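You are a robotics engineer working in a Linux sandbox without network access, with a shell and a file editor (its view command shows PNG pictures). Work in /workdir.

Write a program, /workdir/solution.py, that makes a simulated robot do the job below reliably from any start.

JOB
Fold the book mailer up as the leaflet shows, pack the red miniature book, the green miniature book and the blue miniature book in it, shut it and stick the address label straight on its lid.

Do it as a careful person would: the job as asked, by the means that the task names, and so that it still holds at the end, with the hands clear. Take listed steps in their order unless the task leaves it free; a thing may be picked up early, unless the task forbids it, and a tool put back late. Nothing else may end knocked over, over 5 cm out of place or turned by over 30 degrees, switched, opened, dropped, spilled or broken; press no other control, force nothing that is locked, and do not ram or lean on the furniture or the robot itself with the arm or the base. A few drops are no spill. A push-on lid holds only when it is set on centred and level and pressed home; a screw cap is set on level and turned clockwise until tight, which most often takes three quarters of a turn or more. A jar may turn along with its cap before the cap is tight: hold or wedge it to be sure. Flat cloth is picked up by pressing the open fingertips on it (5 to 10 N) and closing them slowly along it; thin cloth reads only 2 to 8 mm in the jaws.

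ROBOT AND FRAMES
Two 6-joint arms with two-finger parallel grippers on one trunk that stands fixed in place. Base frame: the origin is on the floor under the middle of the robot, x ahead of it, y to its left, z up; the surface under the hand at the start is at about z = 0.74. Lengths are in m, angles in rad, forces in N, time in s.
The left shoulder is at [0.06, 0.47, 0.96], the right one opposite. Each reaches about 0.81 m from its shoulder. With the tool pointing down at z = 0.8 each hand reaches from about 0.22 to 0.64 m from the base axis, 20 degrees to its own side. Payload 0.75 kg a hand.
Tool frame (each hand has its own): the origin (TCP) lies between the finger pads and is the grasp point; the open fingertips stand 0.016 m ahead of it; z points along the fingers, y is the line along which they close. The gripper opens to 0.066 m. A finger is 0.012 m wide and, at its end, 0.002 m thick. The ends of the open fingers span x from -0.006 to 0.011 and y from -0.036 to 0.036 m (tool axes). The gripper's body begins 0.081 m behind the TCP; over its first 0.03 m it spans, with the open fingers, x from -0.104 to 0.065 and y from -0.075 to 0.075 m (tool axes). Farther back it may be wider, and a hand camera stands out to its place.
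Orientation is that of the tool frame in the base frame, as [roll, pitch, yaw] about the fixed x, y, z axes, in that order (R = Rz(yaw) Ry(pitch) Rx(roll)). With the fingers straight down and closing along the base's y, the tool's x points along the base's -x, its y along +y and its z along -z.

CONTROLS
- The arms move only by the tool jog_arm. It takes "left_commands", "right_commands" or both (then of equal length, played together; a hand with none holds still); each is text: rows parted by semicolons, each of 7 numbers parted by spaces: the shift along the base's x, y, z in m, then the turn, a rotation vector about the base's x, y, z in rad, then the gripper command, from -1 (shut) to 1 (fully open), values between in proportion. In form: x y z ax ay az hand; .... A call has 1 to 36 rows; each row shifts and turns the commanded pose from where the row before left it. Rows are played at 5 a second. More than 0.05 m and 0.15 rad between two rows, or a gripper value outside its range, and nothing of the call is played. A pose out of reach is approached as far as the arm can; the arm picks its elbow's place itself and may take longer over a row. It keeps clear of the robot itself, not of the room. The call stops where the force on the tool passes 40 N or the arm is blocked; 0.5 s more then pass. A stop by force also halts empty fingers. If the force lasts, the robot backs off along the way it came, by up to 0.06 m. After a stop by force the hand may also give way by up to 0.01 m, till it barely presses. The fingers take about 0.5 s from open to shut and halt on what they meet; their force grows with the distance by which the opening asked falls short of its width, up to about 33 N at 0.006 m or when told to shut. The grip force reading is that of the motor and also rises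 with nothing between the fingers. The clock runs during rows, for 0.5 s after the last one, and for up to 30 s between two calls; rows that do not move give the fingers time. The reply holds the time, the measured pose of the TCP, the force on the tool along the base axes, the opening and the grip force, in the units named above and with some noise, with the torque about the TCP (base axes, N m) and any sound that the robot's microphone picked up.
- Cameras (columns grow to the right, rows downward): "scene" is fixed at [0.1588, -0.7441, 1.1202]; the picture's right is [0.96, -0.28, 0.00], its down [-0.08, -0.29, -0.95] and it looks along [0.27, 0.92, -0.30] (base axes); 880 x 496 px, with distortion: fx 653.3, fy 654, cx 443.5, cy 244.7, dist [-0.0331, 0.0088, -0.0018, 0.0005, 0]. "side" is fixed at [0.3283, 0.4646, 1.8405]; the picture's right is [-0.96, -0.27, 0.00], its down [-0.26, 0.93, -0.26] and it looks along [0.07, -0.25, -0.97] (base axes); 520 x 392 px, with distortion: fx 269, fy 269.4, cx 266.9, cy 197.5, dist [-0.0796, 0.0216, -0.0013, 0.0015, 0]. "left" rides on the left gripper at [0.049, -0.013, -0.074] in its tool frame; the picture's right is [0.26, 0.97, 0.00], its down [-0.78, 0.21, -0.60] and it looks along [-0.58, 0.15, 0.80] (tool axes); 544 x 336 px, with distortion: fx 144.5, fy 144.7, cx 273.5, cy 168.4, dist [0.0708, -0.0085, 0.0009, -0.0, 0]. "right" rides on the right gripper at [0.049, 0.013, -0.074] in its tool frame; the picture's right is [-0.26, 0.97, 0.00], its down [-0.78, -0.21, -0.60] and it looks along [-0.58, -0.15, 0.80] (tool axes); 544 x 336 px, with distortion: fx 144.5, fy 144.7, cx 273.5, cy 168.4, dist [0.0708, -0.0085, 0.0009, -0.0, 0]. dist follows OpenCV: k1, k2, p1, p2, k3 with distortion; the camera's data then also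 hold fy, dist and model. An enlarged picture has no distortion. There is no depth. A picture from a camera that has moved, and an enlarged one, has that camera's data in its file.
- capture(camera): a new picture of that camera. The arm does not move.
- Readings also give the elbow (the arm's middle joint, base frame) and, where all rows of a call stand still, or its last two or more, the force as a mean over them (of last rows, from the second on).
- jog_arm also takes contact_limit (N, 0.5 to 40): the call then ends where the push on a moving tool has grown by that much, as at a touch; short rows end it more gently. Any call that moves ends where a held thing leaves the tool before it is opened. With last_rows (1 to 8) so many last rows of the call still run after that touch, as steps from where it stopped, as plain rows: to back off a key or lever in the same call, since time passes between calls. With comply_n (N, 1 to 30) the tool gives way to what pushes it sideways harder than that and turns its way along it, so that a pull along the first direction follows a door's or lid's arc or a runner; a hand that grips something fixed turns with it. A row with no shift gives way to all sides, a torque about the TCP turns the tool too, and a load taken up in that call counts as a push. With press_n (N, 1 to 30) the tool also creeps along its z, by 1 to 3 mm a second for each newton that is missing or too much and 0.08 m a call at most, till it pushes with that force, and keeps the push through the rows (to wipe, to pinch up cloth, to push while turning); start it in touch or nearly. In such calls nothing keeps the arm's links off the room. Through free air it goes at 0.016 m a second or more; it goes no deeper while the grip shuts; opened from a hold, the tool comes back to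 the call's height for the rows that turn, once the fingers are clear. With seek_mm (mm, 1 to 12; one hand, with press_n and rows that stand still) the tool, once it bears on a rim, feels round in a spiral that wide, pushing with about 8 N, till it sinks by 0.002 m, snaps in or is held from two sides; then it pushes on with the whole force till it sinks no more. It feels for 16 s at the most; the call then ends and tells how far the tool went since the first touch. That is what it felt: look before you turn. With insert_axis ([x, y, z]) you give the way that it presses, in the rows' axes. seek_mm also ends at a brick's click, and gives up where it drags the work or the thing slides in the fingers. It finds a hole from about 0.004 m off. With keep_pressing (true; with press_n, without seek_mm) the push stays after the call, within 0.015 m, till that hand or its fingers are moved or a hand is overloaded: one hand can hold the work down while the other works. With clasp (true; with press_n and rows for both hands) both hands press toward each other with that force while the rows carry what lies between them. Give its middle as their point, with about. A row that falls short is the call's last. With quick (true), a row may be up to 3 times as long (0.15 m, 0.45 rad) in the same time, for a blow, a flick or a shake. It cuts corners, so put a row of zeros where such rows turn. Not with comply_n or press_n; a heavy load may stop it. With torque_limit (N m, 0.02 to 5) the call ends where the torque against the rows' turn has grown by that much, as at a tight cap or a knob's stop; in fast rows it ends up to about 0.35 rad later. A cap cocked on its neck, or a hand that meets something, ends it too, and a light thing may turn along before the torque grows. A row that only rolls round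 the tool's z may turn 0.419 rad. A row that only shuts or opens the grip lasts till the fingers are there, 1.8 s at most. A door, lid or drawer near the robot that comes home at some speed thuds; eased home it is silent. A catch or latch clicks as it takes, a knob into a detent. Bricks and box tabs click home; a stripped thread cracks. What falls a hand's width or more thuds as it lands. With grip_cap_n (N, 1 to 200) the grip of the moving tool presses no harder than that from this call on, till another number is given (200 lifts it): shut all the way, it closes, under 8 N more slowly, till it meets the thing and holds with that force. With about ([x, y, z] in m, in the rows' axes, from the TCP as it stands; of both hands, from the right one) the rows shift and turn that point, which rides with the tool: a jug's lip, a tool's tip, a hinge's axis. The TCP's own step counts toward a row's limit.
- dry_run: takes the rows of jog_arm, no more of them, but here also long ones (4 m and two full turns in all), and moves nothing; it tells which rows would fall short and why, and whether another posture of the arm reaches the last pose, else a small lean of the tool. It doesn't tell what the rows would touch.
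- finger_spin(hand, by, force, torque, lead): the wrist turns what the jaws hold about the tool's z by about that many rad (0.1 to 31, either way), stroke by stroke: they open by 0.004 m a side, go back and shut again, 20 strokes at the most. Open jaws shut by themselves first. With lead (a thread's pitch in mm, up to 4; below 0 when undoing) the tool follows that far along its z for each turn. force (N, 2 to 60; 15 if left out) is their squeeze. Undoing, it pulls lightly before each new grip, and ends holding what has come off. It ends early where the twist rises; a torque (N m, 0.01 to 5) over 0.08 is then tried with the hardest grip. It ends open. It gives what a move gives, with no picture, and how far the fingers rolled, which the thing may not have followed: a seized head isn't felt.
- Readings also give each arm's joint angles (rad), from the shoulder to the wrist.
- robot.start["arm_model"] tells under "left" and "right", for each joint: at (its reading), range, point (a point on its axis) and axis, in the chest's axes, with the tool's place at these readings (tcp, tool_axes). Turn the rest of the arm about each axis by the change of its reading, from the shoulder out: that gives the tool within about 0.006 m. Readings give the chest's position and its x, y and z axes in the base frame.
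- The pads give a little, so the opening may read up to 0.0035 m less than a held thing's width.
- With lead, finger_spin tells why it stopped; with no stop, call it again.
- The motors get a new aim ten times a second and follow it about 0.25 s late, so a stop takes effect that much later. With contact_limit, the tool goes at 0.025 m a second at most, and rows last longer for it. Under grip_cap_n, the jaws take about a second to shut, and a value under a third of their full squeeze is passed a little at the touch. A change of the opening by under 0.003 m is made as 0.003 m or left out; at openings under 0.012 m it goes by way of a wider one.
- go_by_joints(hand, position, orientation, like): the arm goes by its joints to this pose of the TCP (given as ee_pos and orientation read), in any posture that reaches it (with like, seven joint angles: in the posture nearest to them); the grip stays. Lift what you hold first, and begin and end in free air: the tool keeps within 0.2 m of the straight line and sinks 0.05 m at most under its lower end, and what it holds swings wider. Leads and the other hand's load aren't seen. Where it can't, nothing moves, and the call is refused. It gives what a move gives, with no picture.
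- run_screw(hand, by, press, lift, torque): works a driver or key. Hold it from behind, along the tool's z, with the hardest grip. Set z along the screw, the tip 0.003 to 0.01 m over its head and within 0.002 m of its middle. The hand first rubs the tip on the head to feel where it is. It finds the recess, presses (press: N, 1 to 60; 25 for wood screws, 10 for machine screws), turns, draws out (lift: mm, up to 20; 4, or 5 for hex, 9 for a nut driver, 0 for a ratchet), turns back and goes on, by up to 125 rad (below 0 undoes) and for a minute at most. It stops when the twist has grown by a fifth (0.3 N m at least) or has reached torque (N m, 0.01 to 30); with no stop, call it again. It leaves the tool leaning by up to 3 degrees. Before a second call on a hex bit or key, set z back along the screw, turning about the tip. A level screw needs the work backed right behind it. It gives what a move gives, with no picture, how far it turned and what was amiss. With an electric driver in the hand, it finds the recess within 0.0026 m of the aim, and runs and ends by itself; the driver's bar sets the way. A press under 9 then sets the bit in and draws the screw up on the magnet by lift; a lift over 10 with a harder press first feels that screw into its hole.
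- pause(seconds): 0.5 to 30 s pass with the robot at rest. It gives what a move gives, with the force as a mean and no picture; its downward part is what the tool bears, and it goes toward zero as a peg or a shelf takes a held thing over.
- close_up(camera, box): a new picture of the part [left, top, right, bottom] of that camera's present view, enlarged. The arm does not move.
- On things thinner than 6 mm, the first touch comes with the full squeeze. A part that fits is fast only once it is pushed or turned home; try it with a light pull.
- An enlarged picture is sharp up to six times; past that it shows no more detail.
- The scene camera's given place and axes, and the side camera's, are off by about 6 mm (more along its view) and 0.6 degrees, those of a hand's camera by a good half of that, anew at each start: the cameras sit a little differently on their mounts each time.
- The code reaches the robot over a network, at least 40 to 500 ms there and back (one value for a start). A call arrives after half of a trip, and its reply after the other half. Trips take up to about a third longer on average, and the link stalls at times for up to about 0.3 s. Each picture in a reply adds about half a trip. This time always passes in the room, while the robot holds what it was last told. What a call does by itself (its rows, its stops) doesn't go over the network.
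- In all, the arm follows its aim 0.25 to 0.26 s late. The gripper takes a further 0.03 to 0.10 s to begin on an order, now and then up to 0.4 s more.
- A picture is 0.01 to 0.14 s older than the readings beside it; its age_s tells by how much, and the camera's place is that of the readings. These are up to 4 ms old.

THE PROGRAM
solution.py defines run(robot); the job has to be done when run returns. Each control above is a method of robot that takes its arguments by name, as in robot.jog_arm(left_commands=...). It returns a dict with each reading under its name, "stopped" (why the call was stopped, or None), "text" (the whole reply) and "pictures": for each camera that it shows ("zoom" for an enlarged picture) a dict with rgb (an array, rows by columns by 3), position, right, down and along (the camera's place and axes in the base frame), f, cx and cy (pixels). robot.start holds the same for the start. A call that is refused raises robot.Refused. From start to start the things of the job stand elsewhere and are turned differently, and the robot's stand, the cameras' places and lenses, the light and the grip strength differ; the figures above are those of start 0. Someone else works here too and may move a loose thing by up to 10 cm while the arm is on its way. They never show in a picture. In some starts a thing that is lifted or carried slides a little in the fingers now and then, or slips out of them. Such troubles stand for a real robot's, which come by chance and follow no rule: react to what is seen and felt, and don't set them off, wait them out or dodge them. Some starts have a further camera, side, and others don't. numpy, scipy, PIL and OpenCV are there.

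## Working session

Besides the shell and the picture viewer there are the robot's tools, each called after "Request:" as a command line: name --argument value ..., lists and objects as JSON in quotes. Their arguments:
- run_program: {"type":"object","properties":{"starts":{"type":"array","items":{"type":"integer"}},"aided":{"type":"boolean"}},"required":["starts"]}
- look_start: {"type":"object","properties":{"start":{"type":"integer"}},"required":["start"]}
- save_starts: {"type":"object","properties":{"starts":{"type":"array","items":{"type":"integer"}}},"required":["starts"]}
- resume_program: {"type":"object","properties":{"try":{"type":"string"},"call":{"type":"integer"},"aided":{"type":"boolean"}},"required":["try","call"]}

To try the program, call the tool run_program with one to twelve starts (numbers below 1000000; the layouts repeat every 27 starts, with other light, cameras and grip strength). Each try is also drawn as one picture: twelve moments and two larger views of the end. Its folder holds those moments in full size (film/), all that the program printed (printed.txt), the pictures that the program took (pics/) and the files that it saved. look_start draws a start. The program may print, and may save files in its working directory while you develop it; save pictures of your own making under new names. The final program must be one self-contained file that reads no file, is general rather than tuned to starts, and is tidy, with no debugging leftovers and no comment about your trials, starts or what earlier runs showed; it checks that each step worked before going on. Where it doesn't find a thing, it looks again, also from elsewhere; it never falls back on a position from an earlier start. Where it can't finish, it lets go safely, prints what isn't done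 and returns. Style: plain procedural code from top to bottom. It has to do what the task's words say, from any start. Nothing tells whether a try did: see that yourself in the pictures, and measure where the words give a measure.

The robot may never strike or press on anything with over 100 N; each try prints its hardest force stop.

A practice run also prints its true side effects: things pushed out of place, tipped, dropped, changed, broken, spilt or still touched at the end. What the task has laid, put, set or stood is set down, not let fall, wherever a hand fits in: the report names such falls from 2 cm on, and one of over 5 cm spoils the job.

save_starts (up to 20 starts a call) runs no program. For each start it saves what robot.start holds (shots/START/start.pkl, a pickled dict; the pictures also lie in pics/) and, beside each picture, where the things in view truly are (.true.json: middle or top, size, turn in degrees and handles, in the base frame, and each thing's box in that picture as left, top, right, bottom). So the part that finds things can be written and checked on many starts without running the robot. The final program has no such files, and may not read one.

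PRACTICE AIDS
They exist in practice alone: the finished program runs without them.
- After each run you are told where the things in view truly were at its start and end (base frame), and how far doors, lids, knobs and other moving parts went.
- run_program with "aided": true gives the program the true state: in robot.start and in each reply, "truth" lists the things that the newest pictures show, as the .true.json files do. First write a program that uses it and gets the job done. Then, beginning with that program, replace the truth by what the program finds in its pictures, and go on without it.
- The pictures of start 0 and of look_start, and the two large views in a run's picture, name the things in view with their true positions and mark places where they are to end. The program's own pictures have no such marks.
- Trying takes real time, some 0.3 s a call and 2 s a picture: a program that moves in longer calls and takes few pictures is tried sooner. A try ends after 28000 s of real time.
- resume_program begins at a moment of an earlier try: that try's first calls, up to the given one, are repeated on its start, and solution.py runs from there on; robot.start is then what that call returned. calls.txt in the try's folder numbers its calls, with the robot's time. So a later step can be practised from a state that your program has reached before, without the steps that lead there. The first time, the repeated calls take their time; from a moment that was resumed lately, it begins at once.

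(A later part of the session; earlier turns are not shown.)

Request:
resume_program --try "036_start15" --call 105 --aided true

```text
start 15: the program ran to its end; ended at 303 s after 65 calls; force stops 0; side effects: parcel back is still touched; parcel right back ear is still touched; parcel left front ear is still touched; picture: runs/040_start15/film.png
truly, at the start (base frame, m): book mailer middle [0.338, 0.037, 0.741], turned -91.0 degrees; miniature book middle [0.586, 0.341, 0.76], turned 4.0 degrees; book mailer inside top [0.342, 0.036, 0.743], turned -91.0 degrees; miniature book middle [0.572, 0.448, 0.76], turned 7.0 degrees; miniature book middle [0.559, 0.555, 0.76], turned 10.0 degrees; address label middle [0.358, -0.263, 0.815], turned -94.0 degrees; book mailer back wall middle [0.422, 0.036, 0.741], turned to -0.0 degrees (shut 90.0, open 0.0); book mailer right outer wall middle [0.337, -0.098, 0.741], turned to -0.0 degrees (shut 90.0, open 0.0); book mailer front wall middle [0.256, 0.037, 0.741], turned to 0.0 degrees (shut 90.0, open 0.0); book mailer right back ear middle [0.419, -0.087, 0.741], turned to 0.0 degrees (shut 90.0, open 0.0); book mailer right front ear middle [0.256, -0.085, 0.741], turned to -0.0 degrees (shut 90.0, open 0.0); book mailer right wall top middle [0.337, -0.133, 0.741], turned to -0.0 degrees (shut 90.0, open 0.0); book mailer lid middle [0.503, 0.035, 0.741], turned to -0.0 degrees (shut 90.0, open 0.0); book mailer right inner wall middle [0.336, -0.167, 0.741], turned to -0.0 degrees (shut 90.0, open 0.0); book mailer right lid wing middle [0.502, -0.08, 0.741], turned to 0.0 degrees (shut 90.0, open 0.0); book mailer left outer wall middle [0.34, 0.172, 0.741], turned to -0.0 degrees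 (shut 90.0, open 0.0)
truly, at the end (base frame, m): book mailer middle [0.419, 0.035, 0.741], turned -95.0 degrees; miniature book middle [0.586, 0.341, 0.76], turned 4.0 degrees; book mailer inside top [0.423, 0.035, 0.743], turned -95.0 degrees; miniature book middle [0.572, 0.448, 0.76], turned 7.0 degrees; miniature book middle [0.559, 0.555, 0.76], turned 10.0 degrees; address label middle [0.358, -0.277, 0.815], turned -99.0 degrees; book mailer right back ear middle [0.462, -0.091, 0.772], turned to -5.7 degrees (shut 90.0, open 0.0); book mailer left front ear middle [0.379, 0.159, 0.773], turned to 25.0 degrees (shut 90.0, open 0.0); book mailer left outer wall middle [0.43, 0.17, 0.742], turned to 0.0 degrees (shut 90.0, open 0.0); book mailer left back ear middle [0.456, 0.133, 0.771], turned to 86.9 degrees (shut 90.0, open 0.0); book mailer right lid wing middle [0.463, -0.084, 0.854], turned to -8.0 degrees (shut 90.0, open 0.0); book mailer right outer wall middle [0.408, -0.099, 0.742], turned to 0.6 degrees (shut 90.0, open 0.0); book mailer left wall top middle [0.433, 0.204, 0.742], turned to 0.5 degrees (shut 90.0, open 0.0); book mailer right wall top middle [0.405, -0.134, 0.742], turned to 0.8 degrees (shut 90.0, open 0.0); book mailer back wall middle [0.47, 0.031, 0.773], turned to 90.3 degrees (shut 90.0, open 0.0); book mailer front wall middle [0.36, 0.04, 0.772], turned to 75.4 degrees (shut 90.0, open 0.0)
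truly, parts that move: book mailer back wall turns from 90 (shut) to 0 (open) degrees: -0 at the start, -0 to 92.8 on the way, 90.3 at the end; book mailer right outer wall turns from 90 (shut) to 0 (open) degrees: -0 at the start, -0 to 5.1 on the way, 0.6 at the end; book mailer front wall turns from 90 (shut) to 0 (open) degrees: 0 at the start, 0 to 85.5 on the way, 75.4 at the end; book mailer right back ear turns from 90 (shut) to 0 (open) degrees: 0 at the start, -13.5 to 1.8 on the way, -5.7 at the end; book mailer right front ear turns from 90 (shut) to 0 (open) degrees: -0 at the start, -13.3 to -0 on the way, -13.3 at the end; book mailer right wall top turns from 90 (shut) to 0 (open) degrees: -0 at the start, -0.3 to 0.8 on the way, 0.8 at the end; book mailer lid turns from 90 (shut) to 0 (open) degrees: -0 at the start, -0 to 1.5 on the way, 0.6 at the end; book mailer right inner wall turns from 90 (shut) to 0 (open) degrees: -0 at the start, -0 to 0.7 on the way, 0.7 at the end
  pinched B=91 F=76 LBE=-14 LFE=-13 L=2 RBE=-4 RFE=-13 RW=-11 | [420.9  37.8 -95.1] [ 0.6 -0.4 -2.6]
CK held call 115 t 194.5
  swept B=92 F=77 LBE=95 LFE=-13 L=2 RBE=-5 RFE=-13 RW=-11 | [420.6  37.7 -95.3]
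  turned B=91 F=76 LBE=48 LFE=-13 L=2 RBE=-5 RFE=-13 RW=-11 | [421.3  37.7 -95.7]
  over B=91 F=86 LBE=162 LFE=-13 RBE=-9 RFE=-13 RW=-14 | [426.3  38.8 -98.3]
  back ear B=91 F=83 LBE=87 LFE=-13 RBE=-9 RFE=-13 RW=-14 | [425.7  38.7 -97.9]
   misfit 5.129498209116012
  over B=91 tilt=2 F=93 LBE=87 LFE=56 LO=-6 LT=3 L=5 RBE=-9 RFE=-13 RW=-13 | [438.4  27.5 -98.8]
   misfit 20.082898902706425
  ear B=93 tilt=18 F=79 LBE=87 LFE=64 LO=-3 L=21 RBE=-8 RFE=-13 RO=5 RW=-7 | [ 460.4   10.8 -103.8]
   misfit 18.762430418055697
  front ear B=93 tilt=15 F=71 LBE=87 LFE=90 L=18 RBE=2 RFE=-13 RO=3 RW=3 | [431.1  11.1 -91.6]
CK ears call 145 t 252.5
   misfit 3.203029188014961
  scooped B=90 tilt=2 F=82 LBE=87 LFE=59 LO=-2 L=5 RBE=-6 RFE=-13 RW=-8 | [419.5  36.  -95.6]
   misfit 4.039400549994965
  let go B=90 F=81 LBE=87 LFE=59 LO=-2 L=4 RBE=-6 RFE=-13 RW=-8 | [419.9  35.9 -95.6]
  bent B=90 F=83 LBE=87 LFE=59 LO=-2 RBE=-6 RFE=-13 RW=-8 | [420.   34.8 -95.3]
  raised B=90 F=82 LBE=87 LFE=59 LO=-2 RBE=-6 RFE=-13 RW=-8 | [420.7  34.9 -95.4]
CK raised call 157 t 280.1
  176 B=90 F=79 LBE=87 LFE=31 RBE=-6 RFE=-13 RW=-8 | [419.   35.2 -94.7]
  gap 10 B=90 F=76 LBE=87 LFE=33 RBE=-6 RFE=-13 RW=-8 | [418.9  35.1 -94.7]
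     gap 0.01
  gap 7 B=90 F=76 LBE=87 LFE=34 RBE=-6 RFE=-13 RW=-8 | [418.9  35.1 -94.7]
     gap 0.0078
  gap 0 B=90 F=76 LBE=87 LFE=39 RBE=-6 RFE=-13 RW=-8 | [419.   35.1 -94.7]
     gap 0.0
CK down call 167 t 299.7
  rolled B=90 F=75 LBE=87 LFE=25 RBE=-6 RFE=-13 RW=-8 | [418.9  35.1 -94.7] [-1.  -0.5 -0.4]
CK left call 170 t 301.8
```

```bash
cd /workdir && ls dev exp runs | head -120
```

```text
dev:
a_head.py
b_arm.py
base0.py
c_see.py
d_cal.py
e_fold.py
f_side.py
model.py
z_dev.py

exp:
e1.py
e10.py
e11.py
e12.py
e13.py
e14.py
e15.py
e16.py
e17.py
e18.py
e19.py
e2.py
e20.py
e3.py
e4.py
e5.py
e6.py
e7.py
e8.py
e9.py

runs:
003_start0
004_start0
005_start0
006_start15
006_start4
007_start15
008_start15
009_start15
010_start15
011_start15
012_start15
013_start15
014_start15
015_start15
016_start15
017_start15
018_start15
019_start15
020_start15
021_start15
022_start15
023_start15
024_start15
025_start15
026_start15
027_start15
028_start15
029_start15
030_start15
031_start15
032_start15
033_start15
034_start15
035_start15
036_start15
037_start15
038_start15
039_start15
040_start15
```

```bash
cd /workdir && cat dev/a_head.py dev/b_arm.py dev/d_cal.py
```

```text
import re

import numpy as np
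import cv2
from scipy.ndimage import map_coordinates
from scipy.optimize import least_squares
from scipy.spatial.transform import Rotation

MM = 0.001
TABLE = 0.74
HANDS = ('left', 'right')
SIDE = {'left': -1, 'right': 1}
OTHER = {'left': 'right', 'right': 'left'}
UP = np.array([0.0, 0.0, 1.0])


class Trouble(Exception):
    """A step that could not be completed."""


def turn(vector):
    """Rotation matrix of a rotation vector."""
    return cv2.Rodrigues(np.array(vector, float))[0]


def turn_of(matrix):
    return Rotation.from_matrix(matrix).as_rotvec()


def about_z(angle):
    return turn([0, 0, angle])


def unit(v):
    v = np.asarray(v, float)
    return v / np.linalg.norm(v, axis=-1, keepdims=True)


def cross(a, b):
    return a[..., [1, 2, 0]] * b[..., [2, 0, 1]] - a[..., [2, 0, 1]] * b[..., [1, 2, 0]]


# ---------------------------------------------------------------- arms

JOINTS = [0, 1, 3, 4, 5, 6]
TIP = np.array([0.0035, 0.0, 0.017])
OPEN = 0.066
FRICTION = np.radians([0.22, 0.75, 0.5, 0.2, 0.25, 0.2])
SAG = np.radians([0.0, 0.125, 0.06, 0.2, 0.2, 0.0])
STIFFNESS = np.array([72.0, 235.0, 275.0, 45.0, 108.0, 10.0])
PIVOT = np.array([0.35, 0.0, TABLE])
FREE = np.zeros(3)
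S = {}


def chain(hand, q):
    """Tool pose, joint points and joint axes that the motors' angles q stand for."""
    m = S['model'][hand]
    R, t, points, axes = np.eye(3), np.zeros(3), [], []
    for a, p, dq in zip(m['axis'], m['point'], q - m['at']):
        axes.append(R @ a)
        points.append(R @ p + t)
        r = turn(a * dq)
        t, R = t + R @ (p - r @ p), R @ r
    return R @ m['tcp'] + t, R @ m['tool'], np.array(points), np.array(axes)


def solve(hand, p, R, q):
    """Motor angles near q for a read pose; None where it is out of reach."""
    q = q.copy()
    for _ in range(60):
        P, Q, points, axes = chain(hand, q)
        e = np.r_[p - P, 0.2 * turn_of(R @ Q.T)]
        if np.abs(e).max() < 2e-6:
            return q
        J = np.c_[cross(axes, P - points), 0.2 * axes].T
        dq = np.linalg.solve(J.T @ J + 1e-7 * np.eye(6), J.T @ e)
        q += dq * min(1.0, 0.3 / np.abs(dq).max())
    return None


def true_pose(hand, q, cal=None):
    """Tool pose at the motor angles q, corrected by the calibration."""
    cal = S['cal'][hand] if cal is None else cal
    p, R = chain(hand, q + cal[:6])[:2]
    B = turn(cal[9:12])
    return B @ (p - PIVOT) + PIVOT + cal[6:9], B @ R


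def true_solve(hand, p, R, q):
    cal = S['cal'][hand]
    B = turn(cal[9:12])
    q = solve(hand, B.T @ (p - PIVOT - cal[6:9]) + PIVOT, B.T @ R, q + cal[:6])
    if q is None:
        return None
    q -= cal[:6]
    low, high = S['model'][hand]['range'].T
    return q if np.all((q > low + 0.03) & (q < high - 0.03)) else None


def weight_torque(hand, q):
    p, R, points, axes = chain(hand, q)
    masses = [(0.8, (points[1] + points[2]) / 2, 1), (0.85, points[3], 2), (0.25, points[4], 3),
              (0.7, p - 0.11 * R[:, 2] - 0.015 * R[:, 0], 5)]
    torque = np.zeros(6)
    for mass, centre, last in masses:
        torque[:last + 1] += (cross(centre - points, -9.8 * mass * UP) * axes).sum(1)[:last + 1]
    return torque


def take_readings(reply):
    S['reply'] = reply
    for hand in HANDS:
        p = np.array(reply[hand + '_ee_pos'])
        R = Rotation.from_euler('xyz', reply[hand + '_orientation']).as_matrix()
        q = np.array(reply[hand + '_joint angles'])[JOINTS]
        fine = solve(hand, p, R, q)
        S['q'][hand] = fine if fine is not None and np.abs(fine - q).max() < 0.01 else q
        S['read'][hand] = (p, R)


def start_arms(robot):
    start = robot.start
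    S.update(robot=robot, model={}, q={}, read={}, aim={}, command={}, way={}, trim={}, cal={}, grip={}, push={})
    for hand in HANDS:
        m = start['arm_model'][hand]
        U, _, V = np.linalg.svd(np.array(m['tool_axes']).T)
        chest = np.array(start['chest position']).round(3)
        S['model'][hand] = dict(axis=unit(np.array(m['axis'])[JOINTS]), point=np.array(m['point'])[JOINTS] + chest,
                                at=np.array(m['at'])[JOINTS], range=np.array(m['range'])[JOINTS],
                                tcp=np.array(m['tcp']) + chest, tool=U @ V)
        S['cal'][hand] = np.zeros(18)
        S['way'][hand] = np.zeros(6)
        S['trim'][hand] = np.zeros((2, 6))
        S['grip'][hand] = OPEN
        S['push'][hand] = FREE
    take_readings(start)


def jump(hand, q):
    """Go to the motor angles q by the joints, through free air."""
    p, R = chain(hand, q)[:2]
    like = np.zeros(7)
    like[JOINTS] = q
    take_readings(S['robot'].go_by_joints(hand=hand, position=p.tolist(), like=like.tolist(),
                                          orientation=Rotation.from_matrix(R).as_euler('xyz').tolist()))
    S['command'][hand], S['aim'][hand] = (p, R), q.copy()
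    S['way'][hand] = np.zeros(6)


def levers(hand, q):
    """Joint torques for each newton that the fingertips push with, along the base's axes."""
    p, R, points, axes = chain(hand, q)
    return cross(axes, p + R @ TIP - points)


def lead(hand, q, way, push):
    """How far the command has to lead the angles q against weight and friction, and to push."""
    trim = S['trim'][hand]
    return (-SAG * weight_torque(hand, q) + way * FRICTION + (trim[1] * (1 + way) + trim[0] * (1 - way)) / 2
            + levers(hand, q) @ push / STIFFNESS)


def felt(hand):
    """The push of the fingertips, reckoned from how far the joints lag behind their command."""
    q = S['q'][hand]
    command = solve(hand, *S['command'][hand], q)
    torque = (command - q - lead(hand, q, S['way'][hand], np.zeros(3))) * STIFFNESS
    noise = STIFFNESS * FRICTION
    return np.linalg.lstsq(levers(hand, q) / noise[:, None], torque / noise, rcond=None)[0]


def row_text(hand, q, gap, push):
    """One row of a jog, from where the command stands to the motor angles q."""
    S['way'][hand] = np.clip(S['way'][hand] + (q - S['aim'][hand]) / np.radians(0.08), -1, 1)
    p, R = chain(hand, q + lead(hand, q, S['way'][hand], push))[:2]
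    p0, R0 = S['command'][hand]
    shift, spin = p - p0, turn_of(R @ R0.T)
    part = 1 / max(1.0, np.linalg.norm(shift) / 0.049, np.linalg.norm(spin) / 0.149)
    shift, spin = (shift * part).round(6), (spin * part).round(6)
    S['command'][hand], S['aim'][hand] = (p0 + shift, turn(spin) @ R0), q
    S['grip'][hand], S['push'][hand] = gap, push
    return ' '.join('%.6f' % x for x in [*shift, *spin, 2 * gap / OPEN - 1])


def play(tracks, **options):
    """Play rows of (motor angles, opening, push) for one hand or both; returns why it stopped, or None."""
    count, first = max(len(rows) for rows in tracks.values()), 0
    while first < count:
        part = range(first, min(count, first + 36))
        reply = S['robot'].jog_arm(**{hand + '_commands': ';'.join(row_text(hand, *rows[min(k, len(rows) - 1)]) for k in part)
                                      for hand, rows in tracks.items()}, **options)
        take_readings(reply)
        short = [hand for hand in tracks if hand + ' hand out of reach' in reply['text']]
        why = reply['stopped'] or (short and 'the %s hand falls short' % short[0]) or None
        for hand in (tracks if reply['stopped'] else short):
            jump_state(hand)
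        if why and 'left the tool' in why and not options:
            first += int(re.search(r'row (\d+)', why).group(1))
            first -= first == count and len(part) > 1
        elif why:
            print('stopped:', why)
            return why
        else:
            first += 36
    return None


def jump_state(hand):
    S['command'][hand], S['aim'][hand] = S['read'][hand], S['q'][hand].copy()
    S['way'][hand], S['push'][hand] = np.zeros(6), FREE


def settle(hands, within=0.7 * MM, tries=3):
    """In free air: correct the commands until the hands stand where they were sent."""
    for attempt in range(tries + 1):
        late = {}
        for hand in hands:
            aim, q = S['aim'][hand], S['q'][hand]
            miss = aim - q
            for j in np.flatnonzero(np.abs(S['way'][hand]) > 0.99):
                S['trim'][hand][int(S['way'][hand][j] > 0), j] += np.clip(0.7 * miss[j], -0.006, 0.006)
            if np.linalg.norm(chain(hand, aim)[0] - chain(hand, q)[0]) > within and attempt < tries:
                S['way'][hand] = np.where(np.abs(miss) > np.radians(0.06), np.sign(miss), S['way'][hand])
                late[hand] = [(aim, S['grip'][hand], FREE)] * 2
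        if not late or play(late):
            return


def glide(hand, poses, speed=0.04, spin=0.5):
    """Rows that lead in straight lines through true tool poses (place, axes, opening, push), at speed m/s."""
    q = S['aim'][hand]
    p0, R0 = true_pose(hand, q)
    gap0, push0 = S['grip'][hand], S['push'][hand]
    rows = []
    for p, R, gap, push in poses:
        swing = turn_of(R @ R0.T)
        n = max(1, int(np.ceil(5 * max(np.linalg.norm(p - p0) / speed, np.linalg.norm(swing) / spin,
                                       np.linalg.norm(push - push0) / 30) - 0.01)))
        for f in np.arange(1, n + 1) / n:
            q = true_solve(hand, p0 + f * (p - p0), turn(f * swing) @ R0, q)
            if q is None:
                raise Trouble('the %s hand cannot reach %s' % (hand, np.round(p, 3)))
            rows.append((q, gap0 + f * (gap - gap0), push0 + f * (push - push0)))
        p0, R0, gap0, push0 = p, R, gap, push
    return rows


def posture(hand, p, R):
    """Motor angles for a true tool pose, with the wrist bent downward."""
    shoulder = S['model'][hand]['point'][1]
    wrist = p - 0.2 * R[:, 2] - shoulder
    best = None
    for roll in (0.0, 1.3, -1.3):
        for twist in (0.0, 2.0, -2.0):
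            seed = np.array([np.arctan2(wrist[1], wrist[0]) * SIDE[hand], 0.3, 1.4, roll, 1.0, twist])
            q = true_solve(hand, p, R, seed)
            if q is not None and q[4] > 0 and (best is None or abs(q[3]) < abs(best[3]) - 0.01):
                best = q
        if best is not None:
            return best
    raise Trouble('the %s hand cannot reach %s' % (hand, np.round(p, 3)))


def swing_to(hand, p, R, gap=None, push=None):
    """Rows through free air: the tool goes straight while the wrist's joints turn evenly."""
    q0, q1 = S['aim'][hand], posture(hand, p, R)
    gap = S['grip'][hand] if gap is None else gap
    p0 = true_pose(hand, q0)[0]
    fine = []
    for f in np.linspace(0, 1, 25):
        q = q0 + f * (q1 - q0)
        for _ in range(3):
            P, _, points, axes = chain(hand, q)
            J = cross(axes, P - points)[:3].T
            e = p0 + f * (p - p0) - true_pose(hand, q)[0]
            q[:3] += np.linalg.solve(J.T @ J + 1e-4 * np.eye(3), J.T @ e)
        fine.append(q)
    fine = np.array(fine)
    poses = [chain(hand, q)[:2] for q in fine]
    cost = [max(np.linalg.norm(b[0] - a[0]) / 0.03, np.linalg.norm(turn_of(b[1] @ a[1].T)) / 0.125, np.abs(dq).max() / 0.2)
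            for a, b, dq in zip(poses, poses[1:], np.diff(fine, axis=0))]
    run = np.r_[0, np.cumsum(cost)] + np.arange(25) * 1e-6
    n = int(np.ceil(run[-1]))
    marks = np.r_[np.arange(1, n) / n, 1 - 0.4 / n, 1 - 0.1 / n, 1] * run[-1]
    return [(np.array([np.interp(m, run, fine[:, j]) for j in range(6)]), gap, FREE) for m in marks]


def pointing(azimuth, lean, roll=0.0):
    """Tool axes: fingers down, leaning toward the azimuth, rolled about themselves (degrees)."""
    a, l, r = np.radians([azimuth, lean, roll])
    return about_z(a) @ turn([0, -l, 0]) @ np.diag([-1.0, 1.0, -1.0]) @ about_z(r)


def go(targets, exact=False):
    """Move one hand or both through free air to (place, axes[, opening])."""
    stopped = play({hand: swing_to(hand, *target) for hand, target in targets.items()})
    if exact and not stopped:
        settle(list(targets))
    return stopped


def mirror(hand, u, v, z, azimuth, lean, roll):
    """A tool pose given for the right hand in base axes, mirrored for the left."""
    s = SIDE[hand]
    return np.array([u, v * s, z]), pointing(azimuth * s, lean, roll * s)


def survey(robot):
    """Find the blank and calibrate the arms and cameras on it."""
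    start_arms(robot)
    start_cameras(robot.start)
    pics = robot.start['pictures']
    S['box'] = blank_guess([pic for name, pic in pics.items() if name != 'left'])
    sights = [sight_blank(pics['right'], S['box'], 7.5)]
    for hand in ('left', 'right'):
        jump(hand, posture(hand, *mirror(hand, 0.33, -0.22, 0.96, 40, 5, 0)))
    sights += [sight_blank(look(name), S['box'], 7.5) for name in pics]
    print([(s['used'], s['seen']) for s in sights], calibrate(sights).round(1))
    for view in [(0.30, -0.15, 0.88, 90, 30, 0), (0.42, -0.16, 0.86, 120, 25, 60), (0.44, -0.14, 0.88, 80, 5, -70),
                 (0.33, -0.12, 0.87, 0, 25, -50), (0.30, -0.16, 0.85, 50, 0, 10)]:
        go({hand: mirror(hand, view[0], view[1] + SIDE[hand] * np.clip(S['box'][1], -0.04, 0.04), *view[2:]) for hand in HANDS})
        sights += [sight_blank(look(hand), S['box'], 3) for hand in HANDS]
        m = calibrate(sights)
    print([(s['used'], s['seen']) for s in sights], m.round(1))
    S['sights'] = sights



def own_side(hand):
    """The mailer's origin on the table and its axes, mirrored so that u points to this hand's side."""
    o, B = box_frame()
    return o - HALF * UP, B * [SIDE[hand], 1, 1]


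def pose(hand, point, axes, gap=0.0, finger=0, push=(0, 0, 0)):
    """Tool pose with the fingertips (or one of them) at a point (u, v, height in mm) on the hand's own side."""
    o, B = own_side(hand)
    R = B @ axes
    return (o + B @ np.array(point, float) * MM - R @ (TIP + [0, finger * gap * MM / 2, 0]), R * [1, SIDE[hand], 1],
            gap * MM, B @ np.array(push, float))


def tip_of(hand, target, finger=0):
    o, B = own_side(hand)
    return B.T @ (target[0] + target[1] @ (TIP + [0, SIDE[hand] * finger * target[2] / 2, 0]) - o) / MM


def tip(hand, finger=0):
    """Where the fingertips (or one of them) are: u, v and height in mm, on the hand's own side."""
    return tip_of(hand, (*true_pose(hand, S['q'][hand]), S['grip'][hand]), finger)


def lower_finger(axes):
    return -np.sign(axes[2, 1])


def swung(name, angle, point):
    """Where a point (u, v, height in mm) of the flat blank gets to as one crease folds, and the turn."""
    panel = PANELS[name]
    r, pivot = turn(panel['axis'] * np.radians(angle)), (panel['pivot'] + HALF * UP) / MM
    return pivot + r @ (np.array(point, float) - pivot), r


def facing(along, closing):
    """Tool axes with the fingers along one direction and closing as nearly as possible along another."""
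    z = unit(along)
    x = unit(cross(np.asarray(closing, float), z))
    return np.array([x, cross(z, x), z]).T
```

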